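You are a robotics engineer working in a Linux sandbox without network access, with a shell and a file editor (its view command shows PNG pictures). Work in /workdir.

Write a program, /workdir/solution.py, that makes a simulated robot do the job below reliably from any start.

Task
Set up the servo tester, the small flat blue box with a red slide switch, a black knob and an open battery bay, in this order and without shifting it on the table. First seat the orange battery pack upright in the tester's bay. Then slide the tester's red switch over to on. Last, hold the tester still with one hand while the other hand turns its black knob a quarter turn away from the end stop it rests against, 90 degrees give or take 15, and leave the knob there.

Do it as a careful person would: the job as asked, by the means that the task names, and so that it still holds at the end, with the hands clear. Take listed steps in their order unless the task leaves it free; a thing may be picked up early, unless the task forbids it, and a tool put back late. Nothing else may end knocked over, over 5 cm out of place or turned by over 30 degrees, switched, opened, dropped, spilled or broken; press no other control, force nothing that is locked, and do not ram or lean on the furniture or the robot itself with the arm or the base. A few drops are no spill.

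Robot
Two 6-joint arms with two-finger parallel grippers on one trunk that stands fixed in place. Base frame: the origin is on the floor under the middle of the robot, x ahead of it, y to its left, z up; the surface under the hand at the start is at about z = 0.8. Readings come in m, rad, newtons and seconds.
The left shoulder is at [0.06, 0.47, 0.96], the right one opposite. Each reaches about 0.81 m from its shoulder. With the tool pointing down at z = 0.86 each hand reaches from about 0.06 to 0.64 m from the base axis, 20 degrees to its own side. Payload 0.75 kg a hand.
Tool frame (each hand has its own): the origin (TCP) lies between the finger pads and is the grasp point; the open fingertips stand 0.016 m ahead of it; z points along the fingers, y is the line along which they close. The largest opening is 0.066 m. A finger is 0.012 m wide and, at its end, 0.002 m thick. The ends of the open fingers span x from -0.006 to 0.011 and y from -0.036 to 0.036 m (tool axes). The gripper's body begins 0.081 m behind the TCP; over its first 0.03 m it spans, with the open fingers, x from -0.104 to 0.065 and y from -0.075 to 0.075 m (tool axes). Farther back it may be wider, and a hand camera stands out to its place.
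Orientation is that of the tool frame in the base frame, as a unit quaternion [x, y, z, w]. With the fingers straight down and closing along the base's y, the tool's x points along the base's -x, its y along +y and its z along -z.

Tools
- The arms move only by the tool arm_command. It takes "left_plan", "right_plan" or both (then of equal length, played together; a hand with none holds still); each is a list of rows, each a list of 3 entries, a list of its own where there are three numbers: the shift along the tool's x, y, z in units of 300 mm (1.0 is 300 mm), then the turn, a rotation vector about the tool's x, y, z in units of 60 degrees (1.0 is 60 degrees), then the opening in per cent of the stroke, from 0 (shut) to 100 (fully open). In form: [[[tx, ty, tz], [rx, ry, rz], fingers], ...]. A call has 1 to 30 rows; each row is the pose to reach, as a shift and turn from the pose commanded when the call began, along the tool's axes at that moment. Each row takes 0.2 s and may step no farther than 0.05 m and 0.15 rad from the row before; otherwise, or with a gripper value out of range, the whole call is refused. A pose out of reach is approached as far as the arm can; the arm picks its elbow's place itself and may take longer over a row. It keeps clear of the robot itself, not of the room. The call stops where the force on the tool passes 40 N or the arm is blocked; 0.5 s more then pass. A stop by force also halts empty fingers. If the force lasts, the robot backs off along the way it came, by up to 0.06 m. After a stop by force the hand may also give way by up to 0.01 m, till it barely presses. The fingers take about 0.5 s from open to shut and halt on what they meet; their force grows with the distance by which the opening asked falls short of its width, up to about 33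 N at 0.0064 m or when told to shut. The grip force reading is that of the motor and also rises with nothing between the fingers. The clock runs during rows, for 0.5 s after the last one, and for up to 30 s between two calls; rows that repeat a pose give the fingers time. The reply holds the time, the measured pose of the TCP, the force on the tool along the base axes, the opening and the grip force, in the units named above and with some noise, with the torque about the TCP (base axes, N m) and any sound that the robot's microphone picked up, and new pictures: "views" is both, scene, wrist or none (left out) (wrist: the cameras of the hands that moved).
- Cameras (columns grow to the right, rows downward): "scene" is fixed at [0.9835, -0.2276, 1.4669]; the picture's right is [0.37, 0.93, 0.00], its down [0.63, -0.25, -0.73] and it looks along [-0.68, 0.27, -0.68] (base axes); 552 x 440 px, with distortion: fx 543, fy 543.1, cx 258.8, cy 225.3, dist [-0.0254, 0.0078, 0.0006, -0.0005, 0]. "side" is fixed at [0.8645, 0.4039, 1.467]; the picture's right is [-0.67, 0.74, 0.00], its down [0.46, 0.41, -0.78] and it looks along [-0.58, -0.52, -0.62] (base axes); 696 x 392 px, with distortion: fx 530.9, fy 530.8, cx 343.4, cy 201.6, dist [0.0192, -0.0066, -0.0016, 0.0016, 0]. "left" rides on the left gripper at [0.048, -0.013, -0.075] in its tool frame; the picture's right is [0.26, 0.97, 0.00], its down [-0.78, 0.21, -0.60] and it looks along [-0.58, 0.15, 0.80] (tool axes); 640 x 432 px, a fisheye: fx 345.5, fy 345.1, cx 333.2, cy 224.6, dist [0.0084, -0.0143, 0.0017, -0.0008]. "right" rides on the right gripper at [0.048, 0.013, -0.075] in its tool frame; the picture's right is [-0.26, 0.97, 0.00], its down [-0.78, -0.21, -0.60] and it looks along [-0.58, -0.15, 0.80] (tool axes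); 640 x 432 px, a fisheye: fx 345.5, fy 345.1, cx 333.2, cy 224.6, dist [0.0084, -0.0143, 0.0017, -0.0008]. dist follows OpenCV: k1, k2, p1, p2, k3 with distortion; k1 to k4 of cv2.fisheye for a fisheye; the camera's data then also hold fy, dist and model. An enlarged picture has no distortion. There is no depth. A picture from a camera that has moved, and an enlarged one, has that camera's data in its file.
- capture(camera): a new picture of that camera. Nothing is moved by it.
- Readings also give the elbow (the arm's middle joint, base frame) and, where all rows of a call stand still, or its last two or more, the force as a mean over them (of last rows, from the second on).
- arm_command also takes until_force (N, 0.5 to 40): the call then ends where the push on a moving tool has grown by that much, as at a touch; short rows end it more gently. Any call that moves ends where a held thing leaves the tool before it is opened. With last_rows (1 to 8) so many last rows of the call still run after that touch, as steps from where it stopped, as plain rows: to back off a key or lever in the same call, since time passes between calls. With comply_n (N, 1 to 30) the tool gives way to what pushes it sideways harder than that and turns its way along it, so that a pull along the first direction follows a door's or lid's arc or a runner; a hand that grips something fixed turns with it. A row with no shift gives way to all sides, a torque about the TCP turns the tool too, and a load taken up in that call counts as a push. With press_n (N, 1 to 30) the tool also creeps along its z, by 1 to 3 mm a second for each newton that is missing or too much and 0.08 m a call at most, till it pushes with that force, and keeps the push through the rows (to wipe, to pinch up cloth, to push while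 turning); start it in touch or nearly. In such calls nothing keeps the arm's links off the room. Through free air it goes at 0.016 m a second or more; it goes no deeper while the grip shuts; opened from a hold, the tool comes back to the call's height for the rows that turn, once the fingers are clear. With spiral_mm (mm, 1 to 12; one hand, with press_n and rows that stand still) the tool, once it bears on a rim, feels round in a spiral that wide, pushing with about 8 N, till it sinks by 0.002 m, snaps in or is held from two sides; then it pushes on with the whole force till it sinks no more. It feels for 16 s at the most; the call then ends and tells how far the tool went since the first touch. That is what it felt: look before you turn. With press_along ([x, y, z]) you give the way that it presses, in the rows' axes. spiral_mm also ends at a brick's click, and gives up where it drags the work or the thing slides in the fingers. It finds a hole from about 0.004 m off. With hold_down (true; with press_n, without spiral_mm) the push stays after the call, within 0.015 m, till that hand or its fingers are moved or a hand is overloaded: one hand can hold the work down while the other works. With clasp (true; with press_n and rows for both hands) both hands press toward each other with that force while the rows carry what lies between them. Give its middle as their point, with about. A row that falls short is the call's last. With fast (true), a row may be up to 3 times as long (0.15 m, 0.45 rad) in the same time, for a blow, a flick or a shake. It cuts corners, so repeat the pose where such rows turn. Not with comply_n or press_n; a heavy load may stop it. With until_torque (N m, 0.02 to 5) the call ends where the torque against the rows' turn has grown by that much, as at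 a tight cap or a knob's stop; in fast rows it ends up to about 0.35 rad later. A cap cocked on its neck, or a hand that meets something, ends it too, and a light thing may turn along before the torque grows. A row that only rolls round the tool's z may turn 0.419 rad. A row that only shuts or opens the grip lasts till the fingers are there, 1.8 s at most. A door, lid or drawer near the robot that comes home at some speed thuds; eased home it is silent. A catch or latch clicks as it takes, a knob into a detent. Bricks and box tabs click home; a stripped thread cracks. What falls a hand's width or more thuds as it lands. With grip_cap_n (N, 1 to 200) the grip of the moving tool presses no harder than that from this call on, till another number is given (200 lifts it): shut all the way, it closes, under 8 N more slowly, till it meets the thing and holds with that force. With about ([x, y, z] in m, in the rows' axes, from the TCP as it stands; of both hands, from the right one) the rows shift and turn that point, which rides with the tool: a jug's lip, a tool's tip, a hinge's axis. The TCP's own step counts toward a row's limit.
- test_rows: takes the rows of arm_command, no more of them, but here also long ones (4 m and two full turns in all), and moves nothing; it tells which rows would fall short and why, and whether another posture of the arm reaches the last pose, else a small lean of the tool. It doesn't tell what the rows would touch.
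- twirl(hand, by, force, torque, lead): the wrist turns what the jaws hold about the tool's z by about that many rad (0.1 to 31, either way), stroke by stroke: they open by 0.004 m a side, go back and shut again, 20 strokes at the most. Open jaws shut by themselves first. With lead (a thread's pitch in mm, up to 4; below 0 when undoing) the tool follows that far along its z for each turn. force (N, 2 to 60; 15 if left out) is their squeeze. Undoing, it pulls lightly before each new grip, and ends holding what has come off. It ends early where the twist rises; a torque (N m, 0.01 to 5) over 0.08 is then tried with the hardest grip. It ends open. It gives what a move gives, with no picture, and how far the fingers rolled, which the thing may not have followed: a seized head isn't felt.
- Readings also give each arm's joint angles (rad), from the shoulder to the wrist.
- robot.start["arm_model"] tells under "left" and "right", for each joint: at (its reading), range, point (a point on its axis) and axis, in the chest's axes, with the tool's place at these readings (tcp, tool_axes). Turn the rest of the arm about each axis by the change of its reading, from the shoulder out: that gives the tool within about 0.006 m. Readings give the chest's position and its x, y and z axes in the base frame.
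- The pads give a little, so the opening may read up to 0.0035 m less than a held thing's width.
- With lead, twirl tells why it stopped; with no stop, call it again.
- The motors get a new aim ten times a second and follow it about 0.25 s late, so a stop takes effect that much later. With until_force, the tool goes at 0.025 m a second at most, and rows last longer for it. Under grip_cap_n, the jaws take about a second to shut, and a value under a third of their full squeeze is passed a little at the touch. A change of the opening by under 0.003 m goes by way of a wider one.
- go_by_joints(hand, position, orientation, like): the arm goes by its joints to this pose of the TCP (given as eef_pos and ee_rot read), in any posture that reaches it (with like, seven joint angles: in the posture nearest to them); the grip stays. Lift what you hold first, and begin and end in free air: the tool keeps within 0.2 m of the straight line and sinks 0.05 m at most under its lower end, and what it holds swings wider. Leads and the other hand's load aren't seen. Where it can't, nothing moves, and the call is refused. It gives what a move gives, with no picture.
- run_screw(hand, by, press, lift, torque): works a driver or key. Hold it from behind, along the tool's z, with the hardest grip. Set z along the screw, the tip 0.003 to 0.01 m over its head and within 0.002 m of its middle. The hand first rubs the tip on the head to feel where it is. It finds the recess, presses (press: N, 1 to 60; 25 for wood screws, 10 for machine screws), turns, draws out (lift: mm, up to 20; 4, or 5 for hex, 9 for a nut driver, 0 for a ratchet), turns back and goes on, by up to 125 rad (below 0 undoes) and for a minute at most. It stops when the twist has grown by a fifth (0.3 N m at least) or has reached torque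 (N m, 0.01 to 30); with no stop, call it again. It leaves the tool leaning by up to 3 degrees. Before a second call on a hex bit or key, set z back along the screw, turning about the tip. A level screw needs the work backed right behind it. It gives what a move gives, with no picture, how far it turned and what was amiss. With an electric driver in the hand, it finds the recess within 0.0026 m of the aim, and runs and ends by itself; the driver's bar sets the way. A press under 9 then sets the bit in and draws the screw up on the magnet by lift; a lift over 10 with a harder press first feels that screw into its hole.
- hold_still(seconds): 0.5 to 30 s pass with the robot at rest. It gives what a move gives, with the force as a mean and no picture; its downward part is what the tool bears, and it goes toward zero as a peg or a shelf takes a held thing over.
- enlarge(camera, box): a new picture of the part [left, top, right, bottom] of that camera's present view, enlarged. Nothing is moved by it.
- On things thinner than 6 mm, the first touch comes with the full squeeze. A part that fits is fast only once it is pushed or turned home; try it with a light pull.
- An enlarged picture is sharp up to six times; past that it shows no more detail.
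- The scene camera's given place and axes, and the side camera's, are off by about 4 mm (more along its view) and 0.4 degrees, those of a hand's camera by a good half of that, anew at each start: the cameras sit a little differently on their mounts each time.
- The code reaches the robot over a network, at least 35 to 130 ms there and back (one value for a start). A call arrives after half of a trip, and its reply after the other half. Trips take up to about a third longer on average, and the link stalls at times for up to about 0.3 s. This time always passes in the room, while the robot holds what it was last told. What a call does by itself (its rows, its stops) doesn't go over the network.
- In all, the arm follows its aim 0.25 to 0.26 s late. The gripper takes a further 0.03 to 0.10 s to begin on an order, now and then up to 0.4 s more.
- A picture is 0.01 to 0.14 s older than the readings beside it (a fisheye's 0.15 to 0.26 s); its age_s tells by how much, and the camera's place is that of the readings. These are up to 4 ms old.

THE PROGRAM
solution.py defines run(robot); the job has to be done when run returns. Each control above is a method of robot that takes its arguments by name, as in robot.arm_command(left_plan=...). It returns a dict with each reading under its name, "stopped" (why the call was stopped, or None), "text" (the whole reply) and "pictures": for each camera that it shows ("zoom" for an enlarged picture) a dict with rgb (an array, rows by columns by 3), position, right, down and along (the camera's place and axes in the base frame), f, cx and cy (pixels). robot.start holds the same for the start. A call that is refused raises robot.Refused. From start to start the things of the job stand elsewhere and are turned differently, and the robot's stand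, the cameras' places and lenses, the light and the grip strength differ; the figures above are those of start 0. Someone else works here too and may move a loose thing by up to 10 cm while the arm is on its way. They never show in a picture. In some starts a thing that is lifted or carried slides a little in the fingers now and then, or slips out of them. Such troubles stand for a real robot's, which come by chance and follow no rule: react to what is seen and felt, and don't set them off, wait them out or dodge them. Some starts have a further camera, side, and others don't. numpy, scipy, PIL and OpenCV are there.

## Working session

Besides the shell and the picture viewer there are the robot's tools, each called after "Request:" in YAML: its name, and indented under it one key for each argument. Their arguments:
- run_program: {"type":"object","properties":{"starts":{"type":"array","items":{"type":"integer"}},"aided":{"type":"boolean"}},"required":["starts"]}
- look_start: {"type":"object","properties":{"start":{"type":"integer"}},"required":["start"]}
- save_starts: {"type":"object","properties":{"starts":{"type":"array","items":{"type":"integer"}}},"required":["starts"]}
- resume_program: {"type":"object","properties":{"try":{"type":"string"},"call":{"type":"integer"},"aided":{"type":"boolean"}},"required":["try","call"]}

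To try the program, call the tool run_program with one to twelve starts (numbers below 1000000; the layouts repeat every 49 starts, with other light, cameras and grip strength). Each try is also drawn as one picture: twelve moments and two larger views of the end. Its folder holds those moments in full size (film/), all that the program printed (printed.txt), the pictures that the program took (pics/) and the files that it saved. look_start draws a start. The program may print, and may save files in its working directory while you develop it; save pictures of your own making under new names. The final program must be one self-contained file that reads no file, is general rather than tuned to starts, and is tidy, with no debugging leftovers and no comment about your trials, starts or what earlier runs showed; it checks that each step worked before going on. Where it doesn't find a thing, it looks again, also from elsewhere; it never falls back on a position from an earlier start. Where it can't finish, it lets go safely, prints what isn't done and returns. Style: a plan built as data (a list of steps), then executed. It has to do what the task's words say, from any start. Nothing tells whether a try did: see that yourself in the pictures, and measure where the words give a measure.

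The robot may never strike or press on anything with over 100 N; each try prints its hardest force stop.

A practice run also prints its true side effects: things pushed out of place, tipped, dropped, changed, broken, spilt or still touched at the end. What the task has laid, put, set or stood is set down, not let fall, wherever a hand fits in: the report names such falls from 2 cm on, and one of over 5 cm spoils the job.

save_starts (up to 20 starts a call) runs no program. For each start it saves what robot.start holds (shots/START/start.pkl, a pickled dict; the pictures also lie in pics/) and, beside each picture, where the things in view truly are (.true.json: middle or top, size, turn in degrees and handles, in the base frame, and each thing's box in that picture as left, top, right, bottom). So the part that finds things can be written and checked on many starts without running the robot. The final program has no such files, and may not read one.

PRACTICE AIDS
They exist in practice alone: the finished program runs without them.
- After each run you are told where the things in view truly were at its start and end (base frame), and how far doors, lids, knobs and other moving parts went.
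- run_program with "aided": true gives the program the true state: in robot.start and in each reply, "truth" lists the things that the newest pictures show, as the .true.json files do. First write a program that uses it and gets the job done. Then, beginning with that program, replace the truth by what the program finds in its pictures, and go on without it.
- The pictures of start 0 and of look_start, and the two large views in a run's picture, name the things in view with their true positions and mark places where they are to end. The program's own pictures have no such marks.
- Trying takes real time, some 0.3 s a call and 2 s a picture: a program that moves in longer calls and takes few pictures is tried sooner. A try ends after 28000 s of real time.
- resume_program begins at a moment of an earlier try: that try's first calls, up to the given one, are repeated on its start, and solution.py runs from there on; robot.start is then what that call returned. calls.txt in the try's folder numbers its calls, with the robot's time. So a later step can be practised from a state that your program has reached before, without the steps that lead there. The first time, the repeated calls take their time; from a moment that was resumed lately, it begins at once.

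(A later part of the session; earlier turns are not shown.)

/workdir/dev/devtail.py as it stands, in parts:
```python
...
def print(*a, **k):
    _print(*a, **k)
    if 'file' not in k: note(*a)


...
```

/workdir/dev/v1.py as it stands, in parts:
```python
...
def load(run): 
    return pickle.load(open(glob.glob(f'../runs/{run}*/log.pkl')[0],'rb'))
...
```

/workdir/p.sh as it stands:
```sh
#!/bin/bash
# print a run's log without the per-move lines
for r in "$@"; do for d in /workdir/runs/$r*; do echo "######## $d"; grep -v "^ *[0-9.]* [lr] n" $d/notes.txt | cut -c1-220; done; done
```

Request:
run_program:
  starts: [10,13,17,30,27,28]
  aided: true

```text
start 10: the program ran to its end; ended at 232 s after 131 calls; force stops 0; side effects: none; picture: runs/014_start10/film.png
truly, at the start (base frame, m): battery pack middle [0.422, 0.283, 0.836], turned -141.0 degrees; servo tester bay top [0.514, -0.085, 0.822], turned 7.0 degrees; servo tester switch middle [0.511, -0.131, 0.825], slid to 0.0 (shut 0.0, open 0.012); servo tester middle [0.554, -0.102, 0.822], turned 7.0 degrees; servo tester knob middle [0.59, -0.116, 0.826], turned to -70.0 degrees (shut -70.0, open 70.0); extension lead plug middle [0.552, -0.084, 0.825], turned 7.0 degrees
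truly, at the end (base frame, m): battery pack middle [0.512, -0.086, 0.858], turned -174.0 degrees; servo tester bay top [0.514, -0.084, 0.822], turned 6.0 degrees; servo tester switch middle [0.522, -0.13, 0.825], slid to 0.012 (shut 0.0, open 0.012); servo tester middle [0.554, -0.102, 0.822], turned 6.0 degrees; servo tester knob middle [0.589, -0.117, 0.826], turned to 20.3 degrees (shut -70.0, open 70.0); extension lead plug middle [0.552, -0.084, 0.825], turned 6.0 degrees
truly, parts that move: servo tester switch slides from 0 (shut) to 12 (open) mm: 0 at the start, 0 to 12 on the way, 12 at the end; servo tester knob turns from -70 (shut) to 70 (open) degrees: -70 at the start, -70 to 20.3 on the way, 20.3 at the end; servo tester bay contact slides from 0 (shut) to 2 (open) mm: -0 at the start, -0 to 2.1 on the way, 2 at the end; thrust stand arming switch slides from 0 (shut) to 12 (open) mm: 0 at the start, 0 to 0 on the way, 0 at the end; throttle knob turns from -60 (shut) to 60 (open) degrees: -60 at the start, -60 to -60 on the way, -60 at the end; port aileron turns from -18 (shut) to 18 (open) degrees: 0 at the start, 0 to 0 on the way, 0 at the end; second folding propeller half turns from 0 (shut) to 85 (open) degrees: -0 at the start, -0 to -0 on the way, -0 at the end
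All steps are done.
calls 131 pictures 53 clock 231.6

start 13: the program ran to its end; ended at 323 s after 189 calls; force stops 0; side effects: none; picture: runs/014_start13/film.png
truly, at the start (base frame, m): battery pack middle [0.491, 0.204, 0.836], turned 169.0 degrees; servo tester bay top [0.584, -0.198, 0.822], turned 148.0 degrees; servo tester switch middle [0.615, -0.163, 0.825], slid to 0.0 (shut 0.0, open 0.012); servo tester middle [0.563, -0.159, 0.822], turned 148.0 degrees; servo tester knob middle [0.543, -0.126, 0.826], turned to -70.0 degrees (shut -70.0, open 70.0); extension lead plug middle [0.554, -0.174, 0.825], turned 148.0 degrees
truly, at the end (base frame, m): battery pack middle [0.586, -0.196, 0.858], turned -30.0 degrees; servo tester bay top [0.587, -0.196, 0.822], turned 150.0 degrees; servo tester switch middle [0.607, -0.154, 0.825], slid to 0.012 (shut 0.0, open 0.012); servo tester middle [0.565, -0.158, 0.822], turned 150.0 degrees; servo tester knob middle [0.545, -0.125, 0.826], turned to 22.2 degrees (shut -70.0, open 70.0); extension lead plug middle [0.556, -0.174, 0.825], turned 150.0 degrees
truly, parts that move: servo tester switch slides from 0 (shut) to 12 (open) mm: 0 at the start, 0 to 12 on the way, 12 at the end; servo tester knob turns from -70 (shut) to 70 (open) degrees: -70 at the start, -70 to 22.2 on the way, 22.2 at the end; thrust stand arming switch slides from 0 (shut) to 12 (open) mm: 0 at the start, 0 to 0 on the way, 0 at the end; throttle knob turns from -60 (shut) to 60 (open) degrees: -60 at the start, -60 to -60 on the way, -60 at the end; second folding propeller half turns from 0 (shut) to 85 (open) degrees: -0 at the start, -0 to -0 on the way, -0 at the end; port aileron turns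 from -18 (shut) to 18 (open) degrees: 0 at the start, 0 to 0 on the way, 0 at the end; servo tester bay contact slides from 0 (shut) to 2 (open) mm: -0 at the start, -0 to 2.1 on the way, 2 at the end
While trying to seat the battery pack in the bay: the battery pack has slipped out of the fingers.
While trying to seat the battery pack in the bay: the battery pack is not where it was.
All steps are done.
calls 189 pictures 84 clock 322.4

start 17: the program ran to its end; ended at 187 s after 105 calls; force stops 0; side effects: none; picture: runs/014_start17/film.png
truly, at the start (base frame, m): battery pack middle [0.344, 0.122, 0.836], turned 100.0 degrees; servo tester bay top [0.497, -0.153, 0.822], turned 0.0 degrees; servo tester switch middle [0.489, -0.199, 0.825], slid to 0.0 (shut 0.0, open 0.012); servo tester middle [0.535, -0.175, 0.822], turned 0.0 degrees; servo tester knob middle [0.569, -0.193, 0.826], turned to -70.0 degrees (shut -70.0, open 70.0)
truly, at the end (base frame, m): battery pack middle [0.498, -0.156, 0.858], turned 3.0 degrees; servo tester bay top [0.498, -0.155, 0.822], turned 2.0 degrees; servo tester switch middle [0.504, -0.201, 0.825], slid to 0.012 (shut 0.0, open 0.012); servo tester middle [0.537, -0.176, 0.822], turned 2.0 degrees; servo tester knob middle [0.572, -0.193, 0.826], turned to 19.1 degrees (shut -70.0, open 70.0); extension lead plug middle [0.537, -0.158, 0.825], turned 2.0 degrees
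truly, parts that move: servo tester switch slides from 0 (shut) to 12 (open) mm: 0 at the start, 0 to 12 on the way, 12 at the end; servo tester knob turns from -70 (shut) to 70 (open) degrees: -70 at the start, -70 to 19.1 on the way, 19.1 at the end; servo tester bay contact slides from 0 (shut) to 2 (open) mm: -0 at the start, -0 to -0 on the way, -0 at the end; throttle knob turns from -60 (shut) to 60 (open) degrees: -60 at the start, -60 to -60 on the way, -60 at the end; thrust stand arming switch slides from 0 (shut) to 12 (open) mm: 0 at the start, 0 to 0 on the way, 0 at the end; port aileron turns from -18 (shut) to 18 (open) degrees: 0 at the start, 0 to 0 on the way, 0 at the end; second folding propeller half turns from 0 (shut) to 85 (open) degrees: -0 at the start, -0 to -0 on the way, -0 at the end
All steps are done.
calls 105 pictures 42 clock 187.0

start 30: the program ran to its end; ended at 186 s after 97 calls; force stops 0; side effects: none; picture: runs/014_start30/film.png
truly, at the start (base frame, m): battery pack middle [0.418, 0.209, 0.836], turned 149.0 degrees; servo tester bay top [0.437, -0.043, 0.822], turned -86.0 degrees; servo tester switch middle [0.391, -0.038, 0.825], slid to 0.0 (shut 0.0, open 0.012); servo tester middle [0.418, -0.082, 0.822], turned -86.0 degrees; servo tester knob middle [0.403, -0.117, 0.826], turned to -70.0 degrees (shut -70.0, open 70.0); extension lead plug middle [0.436, -0.081, 0.825], turned -86.0 degrees; servo extension lead middle [0.656, -0.045, 0.805]
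truly, at the end (base frame, m): battery pack middle [0.437, -0.041, 0.858], turned -86.0 degrees; servo tester bay top [0.437, -0.043, 0.822], turned -86.0 degrees; servo tester switch middle [0.391, -0.05, 0.825], slid to 0.012 (shut 0.0, open 0.012); servo tester middle [0.418, -0.082, 0.822], turned -86.0 degrees; servo tester knob middle [0.402, -0.117, 0.826], turned to 20.2 degrees (shut -70.0, open 70.0); extension lead plug middle [0.436, -0.081, 0.825], turned -86.0 degrees
truly, parts that move: servo tester switch slides from 0 (shut) to 12 (open) mm: 0 at the start, 0 to 12 on the way, 12 at the end; servo tester knob turns from -70 (shut) to 70 (open) degrees: -70 at the start, -70 to 20.2 on the way, 20.2 at the end; servo tester bay contact slides from 0 (shut) to 2 (open) mm: -0 at the start, -0 to 2.1 on the way, 2 at the end; thrust stand arming switch slides from 0 (shut) to 12 (open) mm: 0 at the start, 0 to 0 on the way, 0 at the end; throttle knob turns from -60 (shut) to 60 (open) degrees: -60 at the start, -60 to -60 on the way, -60 at the end
All steps are done.
calls 97 pictures 37 clock 186.1

start 27: the program ran to its end; ended at 222 s after 132 calls; force stops 0; side effects: none; picture: runs/014_start27/film.png
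truly, at the start (base frame, m): battery pack middle [0.58, 0.151, 0.836], turned -48.0 degrees; servo tester bay top [0.499, -0.119, 0.822], turned -139.0 degrees; servo tester switch middle [0.475, -0.079, 0.825], slid to 0.0 (shut 0.0, open 0.012); servo tester middle [0.456, -0.127, 0.822], turned -139.0 degrees; servo tester knob middle [0.418, -0.135, 0.826], turned to -70.0 degrees (shut -70.0, open 70.0); plywood former middle [0.34, 0.845, 0.853], turned 0.0 degrees; resin cup middle [0.18, 0.845, 0.88], turned -90.0 degrees; sanding block middle [0.54, 0.825, 0.865], turned -80.0 degrees; measuring cup middle [0.06, 0.845, 0.88], turned -90.0 degrees; paint brush middle [0.38, 1.015, 0.856], turned 0.0 degrees; sponge middle [0.56, 0.985, 0.866]; brush pot middle [0.22, 1.045, 0.89], turned -90.0 degrees
truly, at the end (base frame, m): battery pack middle [0.499, -0.12, 0.858], turned -139.0 degrees; servo tester bay top [0.499, -0.119, 0.822], turned -139.0 degrees; servo tester switch middle [0.466, -0.087, 0.825], slid to 0.012 (shut 0.0, open 0.012); servo tester middle [0.456, -0.127, 0.822], turned -139.0 degrees; servo tester knob middle [0.418, -0.136, 0.826], turned to 19.4 degrees (shut -70.0, open 70.0); extension lead plug middle [0.468, -0.141, 0.825], turned -139.0 degrees
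truly, parts that move: servo tester switch slides from 0 (shut) to 12 (open) mm: 0 at the start, 0 to 12 on the way, 12 at the end; servo tester knob turns from -70 (shut) to 70 (open) degrees: -70 at the start, -70 to 19.4 on the way, 19.4 at the end; servo tester bay contact slides from 0 (shut) to 2 (open) mm: -0 at the start, -0 to 2.1 on the way, 2 at the end; thrust stand arming switch slides from 0 (shut) to 12 (open) mm: 0 at the start, 0 to 0 on the way, 0 at the end; throttle knob turns from -60 (shut) to 60 (open) degrees: -60 at the start, -60 to -60 on the way, -60 at the end; thrust stand guard lid turns from 0 (shut) to 105 (open) degrees: -0 at the start, -0 to -0 on the way, -0 at the end
All steps are done.
calls 132 pictures 54 clock 222.0

start 28: the program ran to its end; ended at 293 s after 180 calls; force stops 7, the hardest at 40 N; side effects: none; picture: runs/014_start28/film.png
truly, at the start (base frame, m): battery pack middle [0.325, 0.14, 0.836], turned 162.0 degrees; servo tester bay top [0.527, -0.163, 0.822], turned 65.0 degrees; servo tester switch middle [0.566, -0.19, 0.825], slid to 0.0 (shut 0.0, open 0.012); servo tester middle [0.563, -0.138, 0.822], turned 65.0 degrees; servo tester knob middle [0.593, -0.115, 0.826], turned to -70.0 degrees (shut -70.0, open 70.0); servo extension lead middle [0.67, -0.044, 0.806]
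truly, at the end (base frame, m): battery pack middle [0.535, -0.162, 0.858], turned 71.0 degrees; servo tester bay top [0.535, -0.161, 0.822], turned 71.0 degrees; servo tester switch middle [0.58, -0.172, 0.825], slid to 0.012 (shut 0.0, open 0.012); servo tester middle [0.568, -0.133, 0.822], turned 71.0 degrees; servo tester knob middle [0.596, -0.106, 0.826], turned to 15.0 degrees (shut -70.0, open 70.0); extension lead plug middle [0.551, -0.127, 0.825], turned 71.0 degrees
truly, parts that move: servo tester switch slides from 0 (shut) to 12 (open) mm: 0 at the start, 0 to 12 on the way, 12 at the end; servo tester knob turns from -70 (shut) to 70 (open) degrees: -70 at the start, -70 to 15 on the way, 15 at the end; servo tester bay contact slides from 0 (shut) to 2 (open) mm: -0 at the start, -0 to 2.1 on the way, 2 at the end; throttle knob turns from -60 (shut) to 60 (open) degrees: -60 at the start, -60 to -60 on the way, -60 at the end; thrust stand arming switch slides from 0 (shut) to 12 (open) mm: 0 at the start, 0 to 0 on the way, 0 at the end
While trying to turn the knob a quarter turn while holding the tester: the right hand does not get where it should.
All steps are done.
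calls 180 pictures 57 clock 291.6
```

```bash
cd /workdir; ./p.sh 014_start17 | sed -n '1,32p'; python3 - <<'E'
import pickle
for r in('014_start17','014_start30','014_start10'):
    D=pickle.load(open(f'runs/{r}/log.pkl','rb')); last=None
    for i,(n,k,x) in enumerate(D['log']):
        t=[(t['name'][-7:],t['centre'],t.get('now'),t.get('tilt'),t.get('size')) for t in x.get('truth',[]) if 'contact' in t['name'] or t['name']=='battery pack']
        if x.get('pictures') and t!=last and i<60: print(r,i,t); last=t
        if 'heard' in x: print(i,x['heard'])
E
```

```text
######## /workdir/runs/014_start17
== find the tester and the battery pack
tester in scene 0.84 [536.0 -174.8 800.0 | -0.0 0.0 0.6]
tester in side 0.82 [537.6 -174.4 800.0 | -0.0 0.0 0.5]
inspect [[289, 321], [294, 355]] [-0.0 -0.0 -0.0 | -0.0 0.0 0.0]
seated? [[0, 48], [0, 48]] [0.0 0.0 0.0 | -0.0 -0.0 -0.0]
controls 0.0 [160.9 159.6]
pack in scene 0.64 [345.4 122.3 836.0 | -0.0 0.0 97.0]
   TRUTH ry pack ([0.344, 0.122, 0.836], 100.0, 0);  switch 0.0;  tester ([0.535, -0.175, 0.822], 0.0, 0); er knob -70.0
== seat the battery pack in the bay
carry cost 1.3 r tilt36 bank -0 bend0.75 lift1.08 > r tilt36 bank -0 bend1.43 lift0.66 width 0.022000000000000002 seat
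sight right ['0.42', '0.42'] [150 334] [ 0.2  5.2  2.2  1.9 -0.7 -0.8] surprise 1 sd [0.7 0.9 0.7] pack [0.0 -0.0 0.0 | 0.0 0.0 0.0]
sight right ['0.52', '0.65'] [64 78] [-1.  -0.4 -1.6 -0.7  0.7 -0.1] surprise 1 sd [3.1 1.5 0.8] pack [3.7 0.8 0.0 | -0.0 0.0 0.7]
sight right ['0.54', '0.53'] [52 78] [-0.3 -0.1 -0.8 -0.   0.1 -0. ] surprise 1 sd [2.1 1.5 0.5] pack [-0.4 -0.0 0.0 | -0.0 0.0 2.2]
sight right ['0.70', '0.70'] [65 73] [ 0.2  0.4  0.  -0.  -0.1  0. ] surprise 0 sd [1.8 1.4 0.2] pack [-1.2 0.4 0.0 | 0.0 -0.0 0.3]
sight right ['0.65', '0.65'] [59 71] [-0.1 -0.   0.1 -0.1  0.   0. ] surprise 0 sd [1.6 1.4 0.4] pack [0.1 -0.2 -0.0 | -0.0 -0.0 -0.3]
gripped 0.0209 0.022000000000000002 [-1.3 -0.2 -2.7 | -0.0 0.2 -0.5]
track [[33, 56], [51, 64], [36, 58]] tester [[101, 144], [231, 262], [166, 178]] [-1.6 -0.7 1.0 | -0.1 0.1 0.0] sd [0.1 0.2 0.3 0.3 0.3 0.6] view [ 0.2 -0.5  0.5 -0.  -0.1  0. ]
track [[35, 59], [42, 64], [36, 59]] tester [[112, 172], [244, 277], [192, 202]] [-0.1 -0.0 -0.4 | -0.1 -0.3 -0.0] sd [0.1 0.2 0.3 0.3 0.3 0.6] view [-0.1  0.  -0.4 -0.1  0.1 -0.1]
off [-0.5 -0.2 -1.4 | -0.2 -0.2 -0.0] [ -0.3  -0.3 -37.4]
lowered [-0.3 0.5 0.9 | 0.1 0.0 -0.3] [ 0.7  0.5 -0.6]
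lowered [-0.3 0.5 0.5 | -0.0 -0.1 -0.2] [ 0.5  0.5 -0.2]
   press right lead [-0. 20. 13.  9.  5. -0.] e [  1. -10.  -8.  -6.  -1.  -0.] [1.3, 0.3, 11.3]
pressed [0.6 0.2 0.1 | -0.3 0.0 0.1]
inspect [[256, 285], [287, 343]] [0.0 -0.0 -0.0 | -0.0 0.0 0.0]
seated? [[39, 48], [36, 48]] [0.2 0.2 0.3 | 0.3 0.3 0.5]
controls 0.0 [160.7 159.5]
   TRUTH ry pack ([0.497, -0.154, 0.858], 1.0, 0);  switch 0.0;  tester ([0.535, -0.175, 0.822], 1.0, 0); er knob -70.0
== slide the switch to on
slide cost 0.1 r tilt12 bank  6 bend1.41 lift0.71 0 z [ 0.18  0.11 -0.98] tips [[-61.0, -22.0, 24.0], [-61.0, -22.0, 24.0]] room 10
sight right ['0.74', '0.74'] [135 162] [ 0.1 -0.7 -0.2 -0.2 -0.  -0.3] surprise 2 sd [0.4 0.4 0.4] pack [0.0 0.0 0.0 | -0.0 -0.0 0.0]
sight right ['0.53', '0.53'] [56 86] [-0.2  0.2 -0.3 -0.  -0.1  0. ] surprise 1 sd [0.3 0.3 0.4] pack [0.0 0.0 0.0 | -0.0 -0.0 0.0]
014_start17 4 [('ry pack', [0.344, 0.122, 0.836], None, 0, [0.034, 0.022, 0.072])]
014_start17 7 [('ry pack', [0.344, 0.122, 0.836], None, 0, [0.034, 0.022, 0.072]), ('contact', [0.497, -0.153, 0.821], -0.0, None, None)]
014_start17 8 [('ry pack', [0.344, 0.122, 0.836], None, 0, [0.034, 0.022, 0.072])]
014_start17 9 [('ry pack', [0.344, 0.122, 0.836], None, 0, [0.034, 0.022, 0.072]), ('contact', [0.497, -0.153, 0.821], -0.0, None, None)]
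014_start17 11 [('ry pack', [0.344, 0.122, 0.836], None, 0, [0.034, 0.022, 0.072])]
014_start17 26 [('ry pack', [0.494, -0.154, 0.902], None, 0, [0.034, 0.022, 0.072]), ('contact', [0.497, -0.153, 0.821], -0.0, None, None)]
014_start17 32 [('ry pack', [0.496, -0.154, 0.885], None, 0, [0.034, 0.022, 0.072]), ('contact', [0.497, -0.153, 0.821], -0.0, None, None)]
014_start17 33 [('ry pack', [0.496, -0.154, 0.885], None, 0, [0.034, 0.022, 0.072])]
014_start17 43 [('ry pack', [0.497, -0.154, 0.858], None, 0, [0.034, 0.022, 0.072])]
59 click
014_start30 4 [('ry pack', [0.418, 0.209, 0.836], None, 0, [0.034, 0.022, 0.072])]
014_start30 5 [('ry pack', [0.418, 0.209, 0.836], None, 0, [0.034, 0.022, 0.072]), ('contact', [0.437, -0.043, 0.821], -0.0, None, None)]
014_start30 11 [('ry pack', [0.418, 0.209, 0.836], None, 0, [0.034, 0.022, 0.072])]
014_start30 14 [('ry pack', [0.418, 0.209, 0.836], None, 0, [0.034, 0.022, 0.072]), ('contact', [0.437, -0.043, 0.821], -0.0, None, None)]
014_start30 17 [('ry pack', [0.418, 0.209, 0.836], None, 0, [0.034, 0.022, 0.072])]
014_start30 25 [('ry pack', [0.434, -0.04, 0.904], None, 1, [0.034, 0.022, 0.072])]
014_start30 26 [('ry pack', [0.434, -0.04, 0.904], None, 1, [0.034, 0.022, 0.072]), ('contact', [0.437, -0.043, 0.821], -0.0, None, None)]
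014_start30 32 [('ry pack', [0.437, -0.043, 0.888], None, 0, [0.034, 0.022, 0.072]), ('contact', [0.437, -0.043, 0.821], -0.0, None, None)]
014_start30 44 [('ry pack', [0.437, -0.041, 0.858], None, 0, [0.034, 0.022, 0.072])]
60 click
014_start10 4 [('ry pack', [0.422, 0.283, 0.836], None, 0, [0.034, 0.022, 0.072])]
014_start10 7 [('ry pack', [0.422, 0.283, 0.836], None, 0, [0.034, 0.022, 0.072]), ('contact', [0.514, -0.085, 0.821], -0.0, None, None)]
014_start10 8 [('ry pack', [0.422, 0.283, 0.836], None, 0, [0.034, 0.022, 0.072])]
014_start10 9 [('ry pack', [0.422, 0.283, 0.836], None, 0, [0.034, 0.022, 0.072]), ('contact', [0.514, -0.085, 0.821], -0.0, None, None)]
014_start10 11 [('ry pack', [0.422, 0.283, 0.836], None, 0, [0.034, 0.022, 0.072])]
014_start10 22 [('ry pack', [0.359, 0.06, 0.859], None, 0, [0.034, 0.022, 0.072])]
014_start10 25 [('ry pack', [0.363, 0.063, 0.845], None, 1, [0.034, 0.022, 0.072])]
014_start10 33 [('ry pack', [0.365, 0.063, 0.836], None, 0, [0.034, 0.022, 0.072])]
014_start10 34 [('ry pack', [0.365, 0.063, 0.836], None, 0, [0.034, 0.022, 0.072]), ('contact', [0.514, -0.085, 0.821], -0.0, None, None)]
014_start10 36 [('ry pack', [0.365, 0.063, 0.836], None, 0, [0.034, 0.022, 0.072])]
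014_start10 48 [('ry pack', [0.513, -0.085, 0.901], None, 0, [0.034, 0.022, 0.072]), ('contact', [0.514, -0.085, 0.821], -0.0, None, None)]
014_start10 55 [('ry pack', [0.514, -0.085, 0.886], None, 0, [0.034, 0.022, 0.072]), ('contact', [0.514, -0.085, 0.821], -0.0, None, None)]
014_start10 56 [('ry pack', [0.514, -0.085, 0.886], None, 0, [0.034, 0.022, 0.072])]
014_start10 57 [('ry pack', [0.514, -0.085, 0.886], None, 0, [0.034, 0.022, 0.072]), ('contact', [0.514, -0.085, 0.821], -0.0, None, None)]
80 click
```

```bash
cd /workdir; ls; wc -l dev/*.py; cat dev/job.py
```

```text
dev
dev_bak1
layouts.json
mont.py
p.sh
pics
runs
s.sh
shots
solution.py
start0
summ.py
summ2.py
tile.py
    14 dev/a1.py
    30 dev/a2.py
    25 dev/a3.py
    13 dev/a4.py
    61 dev/a5.py
    41 dev/a6.py
    24 dev/a7.py
    14 dev/a8.py
   338 dev/arm.py
   100 dev/base.py
   198 dev/bench.py
    13 dev/build.py
    24 dev/dbg.py
    67 dev/devtail.py
    35 dev/e1.py
    24 dev/e2.py
    14 dev/e3.py
    15 dev/e4.py
    85 dev/geom.py
    13 dev/j1.py
   270 dev/job.py
   225 dev/plan.py
    19 dev/t2.py
    22 dev/t3.py
    12 dev/t_plan.py
    14 dev/t_sl.py
    27 dev/t_sl2.py
    15 dev/t_spot.py
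    11 dev/t_survey.py
    25 dev/t_vant.py
    19 dev/t_wrong.py
    15 dev/v1.py
   438 dev/vision.py
  2260 total
from bench import *
# ------------------------------------------------------------------ the job

QUARTER_TURN = rad(90)


class Job:
    """The steps' actions and checks, and the way back to order after trouble."""

    def __init__(self, robot):
        readings = dict(robot.start)
        self.arms = [Arm(robot, side, readings) for side in ('left', 'right')]
        self.bench = Bench(robot, self.arms)
        self.troubles = Trouble, robot.Refused
        self.down = []              # the arms that work among the things, in the order that they came
        self.held = None            # how a hand holds the battery pack, with where it was taken from as its goal
        self.lost = False

    def perform(self, step):
        """Works at a step until its check passes. After trouble the hands withdraw and all is looked over anew."""
        for _ in range(step.tries):
            if not self.lost and step.done(self):
                break
            note('==', 'recover' if self.lost else step.name)  #DBG
            try:
                (Job.survey if self.lost else step.act)(self)
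                self.lost = False
            except self.troubles as trouble:
                print(f'While trying to {step.name}: {trouble}.')
                self.lost = True
            truth(self)  #DBG
        return not self.lost and step.done(self)

    # ---- coming and going

    def enter(self, arm, pose, opening):
        """Brings the hand to just above a pose at the tester, calibrating it on the way."""
        self.down.append(arm)
        arm.grip = opening
        arm.travel(arm.vantage(pose, self.bench.tester))
        self.bench.sight_tester(arm)
        arm.move(raised(pose, HOVER))
        self.bench.sight_tester(arm)

    def descend(self, arm, pose):
        arm.move(raised(pose, 9 * MM), 2 * MM)
        arm.move(pose, 1.2 * MM)
        if arm.miss(pose) > 4 * MM:
            raise Trouble(f'the {arm.side} hand does not get down to its place')

    def leave(self, arm):
        """Lifts a hand off what it works at, back to its vantage. Only the battery pack stays held."""
        carrying = self.holding() is arm
        arm.ease()
        if not carrying and arm.opening > arm.grip + 5 * MM:
            arm.set_grip(arm.opening + 14 * MM)
        pose = arm.pose
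        lifted = raised(pose, 32 * MM if carrying else HOVER)
        arm.follow(line(pose, lifted) + line(lifted, arm.vantage(pose, self.bench.tester)))
        self.down.remove(arm)

    def withdraw(self):
        """Parks both hands, the last to come first."""
        for arm in sorted(self.arms, key=lambda arm: -self.down.index(arm) if arm in self.down else -2):
            if arm in self.down:
                self.leave(arm)
            arm.park()

    def holding(self):
        """The arm that still holds the battery pack, if any."""
        if self.held and self.held.arm.opening < 12 * MM:
            self.held = None
        return self.held and self.held.arm

    def look_over(self):
        self.withdraw()
        self.bench.review()
        if not self.bench.seated and not self.holding():
            self.bench.find_pack()

    def let_go(self):
        """Stands a held battery pack back where it came from, and clears the hands."""
        for act in (self.withdraw, lambda: self.holding() and self.put(self.held.goal, False), self.withdraw):
            try:
                act()
            except self.troubles as trouble:
                print(f'While letting go: {trouble}.')

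    # ---- survey

    def survey(self):
        self.withdraw()
        for arm in self.arms:
            arm.forget()
        self.bench.find_tester()
        self.look_over()

    def surveyed(self):
        return self.bench.pack is not None

    # ---- battery pack

    def carry_pack(self):
        """Takes the battery pack to the bay, or else to a spot where it can be grasped better."""
        bench = self.bench
        in_hand = self.holding()
        move, to_seat = plan_carry(self.arms, bench.tester, bench.pack, bench.free_spots, self.held)
        arm = move.arm
        arm.grip = 0 if in_hand else STROKE
        self.down.append(arm)
        if to_seat:
            arm.travel(arm.vantage(raised(move.goal @ move.grasp, 0 if in_hand else -45 * MM), bench.tester))
            bench.sight_tester(arm)
        if not in_hand:
            self.pick(move)
        self.put(move.goal, to_seat)
        self.look_over()

    def pick(self, move):
        bench, arm, planned = self.bench, move.arm, self.bench.pack
        arm.travel(arm.vantage(planned @ move.grasp, planned))
        bench.sight_pack(arm, on_table(8 * MM, rad(10)))
        for back in (0.4, 0, 0):
            distance, angle = gap(planned, bench.pack)
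            if distance > 30 * MM or angle > rad(15):
                raise Trouble('the battery pack is not where it was')
            grasp = bench.pack @ move.grasp
            if arm.miss(grasp) > 1.5 * MM:
                arm.move(blend(grasp, arm.vantage(grasp, bench.pack), back), 1.0 if back else 1.5 * MM)
                bench.sight_pack(arm, on_table(3 * MM, rad(5)))
        arm.set_grip(0)
        note('gripped', arm.opening, move.width, show(inv(bench.pack @ move.grasp) @ arm.pose))  #DBG
        if abs(arm.opening - move.width + 1.5 * MM) > 3.5 * MM:
            raise Trouble('the fingers did not close on the battery pack')
        self.held = Carry(arm, inv(bench.pack) @ arm.pose, move.width, bench.pack)

    def check_grasp(self, at_bay):
        """Measures anew how the battery pack sits in the hand."""
        arm = self.holding()
        if not arm:
            raise Trouble('the battery pack has slipped out of the fingers')
        self.bench.track_pack(arm, arm.pose @ inv(self.held.grasp), at_bay)
        self.held = self.held._replace(grasp=inv(self.bench.pack) @ arm.pose)

    def put(self, goal, at_bay):
        bench, arm = self.bench, self.held.arm
        self.down = [arm]
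        depth = BAY_RIM - BAY_FLOOR if at_bay else 0
        arm.travel(arm.drawn_in(raised(goal, depth + 22 * MM) @ self.held.grasp), self.holding)
        self.check_grasp(at_bay)
        above = raised(goal, depth + 7 * MM)
        arm.move(raised(above, 7 * MM) @ self.held.grasp)
        for _ in range(4):
            arm.move(above @ self.held.grasp, (1 if at_bay else 3) * MM)
            self.check_grasp(at_bay)
            foot = carry(inv(above) @ bench.pack, -UP * PACK[1, 2])
            note('off', show(inv(above) @ bench.pack), np.round(foot * 1e3, 1))  #DBG
            if not at_bay or norm(foot[:2]) < 1.2 * MM and gap(above, bench.pack)[1] < rad(2.5):
                break
        for height in (depth - 8 * MM, 2 * MM) if at_bay else (2 * MM,):
            pose = raised(goal, height) @ self.held.grasp
            arm.follow(line(arm.pose, pose, 8 * MM), free=False)
            note('lowered', show(inv(pose) @ arm.pose), np.round((arm.pose - pose)[:3, 3] * 1e3, 1))  #DBG
            if (arm.pose - pose)[2, 3] > 5.5 * MM:
                raise Trouble('the battery pack does not go down')
        arm.press(5)
        note('pressed', show(inv(goal) @ arm.pose @ inv(self.held.grasp)))  #DBG
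        arm.ease()
        self.held = None
        self.leave(arm)
        bench.seated = at_bay

    def pack_seated(self):
        return self.bench.seated

    # ---- switch

    def slide_switch(self):
        """Pushes the switch's cap along with a fingertip, a few millimetres at a time, until it is at its end."""
        bench, before = self.bench, self.bench.slid
        arm, opening, pose = plan_slide(self.arms, bench.tester, before)
        self.enter(arm, pose, opening)
        self.descend(arm, pose)
        way, ahead, clicked = bench.tester[:3, 0], 0.0, False
        for _ in range(10):
            step = np.clip(SWITCH_TRAVEL - bench.slid, 1.5 * MM, 4 * MM)
            arm.follow(line(arm.pose, moved(pose, way * (ahead + step))), free=False)
            ahead = (arm.pose - pose)[:3, 3] @ way
            if clicked:
                bench.slid = SWITCH_TRAVEL
            elif 'click' in arm.heard:
                bench.slid, clicked = SWITCH_TRAVEL - MM, True
            bench.read_controls([arm.view(arm.snap(), bench.hands())])
            note('   pushed', np.round((arm.pose - pose)[:3, 3] @ bench.tester[:3, :3] * 1e3, 1))  #DBG
            if bench.slid > SWITCH_TRAVEL - 0.6 * MM or ahead > SWITCH_TRAVEL - before + 4 * PUSH_GAP:
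                break
        arm.move(moved(arm.pose, -way * PUSH_GAP))
        self.leave(arm)
        self.look_over()

    def switched_on(self):
        return self.bench.slid > SWITCH_TRAVEL - 1.2 * MM

    # ---- knob

    def rest_of_turn(self):
        """The angle that the knob has yet to turn, counterclockwise from above."""
        bench = self.bench
        return bench.end_stop + np.sign(DIAL_MIDDLE - bench.end_stop) * QUARTER_TURN - bench.pointer

    def turn_knob(self):
        """One hand holds the tester down while the other turns the knob, in as many strokes as it takes."""
        bench = self.bench
        if bench.pointer is None:
            raise Trouble("the knob's pointer is not to be seen")
        arm, start, stroke, holder, hold = plan_turn(self.arms, bench.tester, self.rest_of_turn())
        self.enter(holder, hold, 0)
        self.descend(holder, hold)
        holder.press(8)
        note('holding', show(inv(bench.tester) @ holder.pose), show(inv(bench.tester) @ hold))  #DBG
        if (holder.pose - hold)[2, 3] < -SHORT - 4 * MM:
            raise Trouble('the holding hand has missed the tester')
        self.enter(arm, start, KNOB_OPENING)
        for _ in range(int(QUARTER_TURN / abs(stroke)) + 3):
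            angle = np.clip(self.rest_of_turn(), -abs(stroke), abs(stroke))
            self.stroke(arm, start, angle, stroke)
            note('turned', np.degrees(bench.end_stop - bench.pointer), 'holder', show(inv(hold) @ holder.pose))  #DBG
            truth(self)  #DBG
            if abs(self.rest_of_turn()) < rad(6):
                break
        self.look_over()

    def stroke(self, arm, start, angle, planned):
        """Grips the knob, turns it by the angle within the planned sweep, lets go, swings back and looks."""
        bench = self.bench
        axis = carry(bench.tester, KNOB_GRIP)
        start = moved(start, axis - carry(start, PAD))
        self.descend(arm, start if angle * planned > 0 else moved(start, spin=-UP * angle, pivot=axis))
        arm.set_grip(0, 12)
        note('knob gripped', arm.opening, show(inv(start) @ arm.pose))  #DBG
        if not 17 * MM < arm.opening < 28 * MM:
            raise Trouble('the fingers did not close on the knob')
        gripped = arm.pose
        arm.follow(swung(gripped, axis, angle, int(abs(angle) / rad(4)) + 2)[1:], free=False)
        bench.pointer += rotvec(arm.pose[:3, :3] @ gripped[:3, :3].T)[2]
        arm.set_grip(KNOB_OPENING)
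        lifted = raised(arm.pose, HOVER)
        arm.follow(line(arm.pose, lifted) + line(lifted, raised(start, HOVER)))
        bench.read_controls(bench.inspect() + [bench.sight_tester(arm)])

    def knob_turned(self):
        return self.bench.pointer is not None and abs(self.rest_of_turn()) < rad(9)


Step = namedtuple('Step', 'name act done tries')

PLAN = [
    Step('find the tester and the battery pack', Job.survey, Job.surveyed, 3),
    Step('seat the battery pack in the bay', Job.carry_pack, Job.pack_seated, 16),
    Step('slide the switch to on', Job.slide_switch, Job.switched_on, 7),
    Step('turn the knob a quarter turn while holding the tester', Job.turn_knob, Job.knob_turned, 7),
]


def run(robot):
    job = Job(robot)
    if not all(job.perform(step) for step in PLAN):
        job.let_go()
    undone = [step.name for step in PLAN if not step.done(job)]
    print('Not done: ' + '; '.join(undone) + '.' if undone else 'All steps are done.')
```

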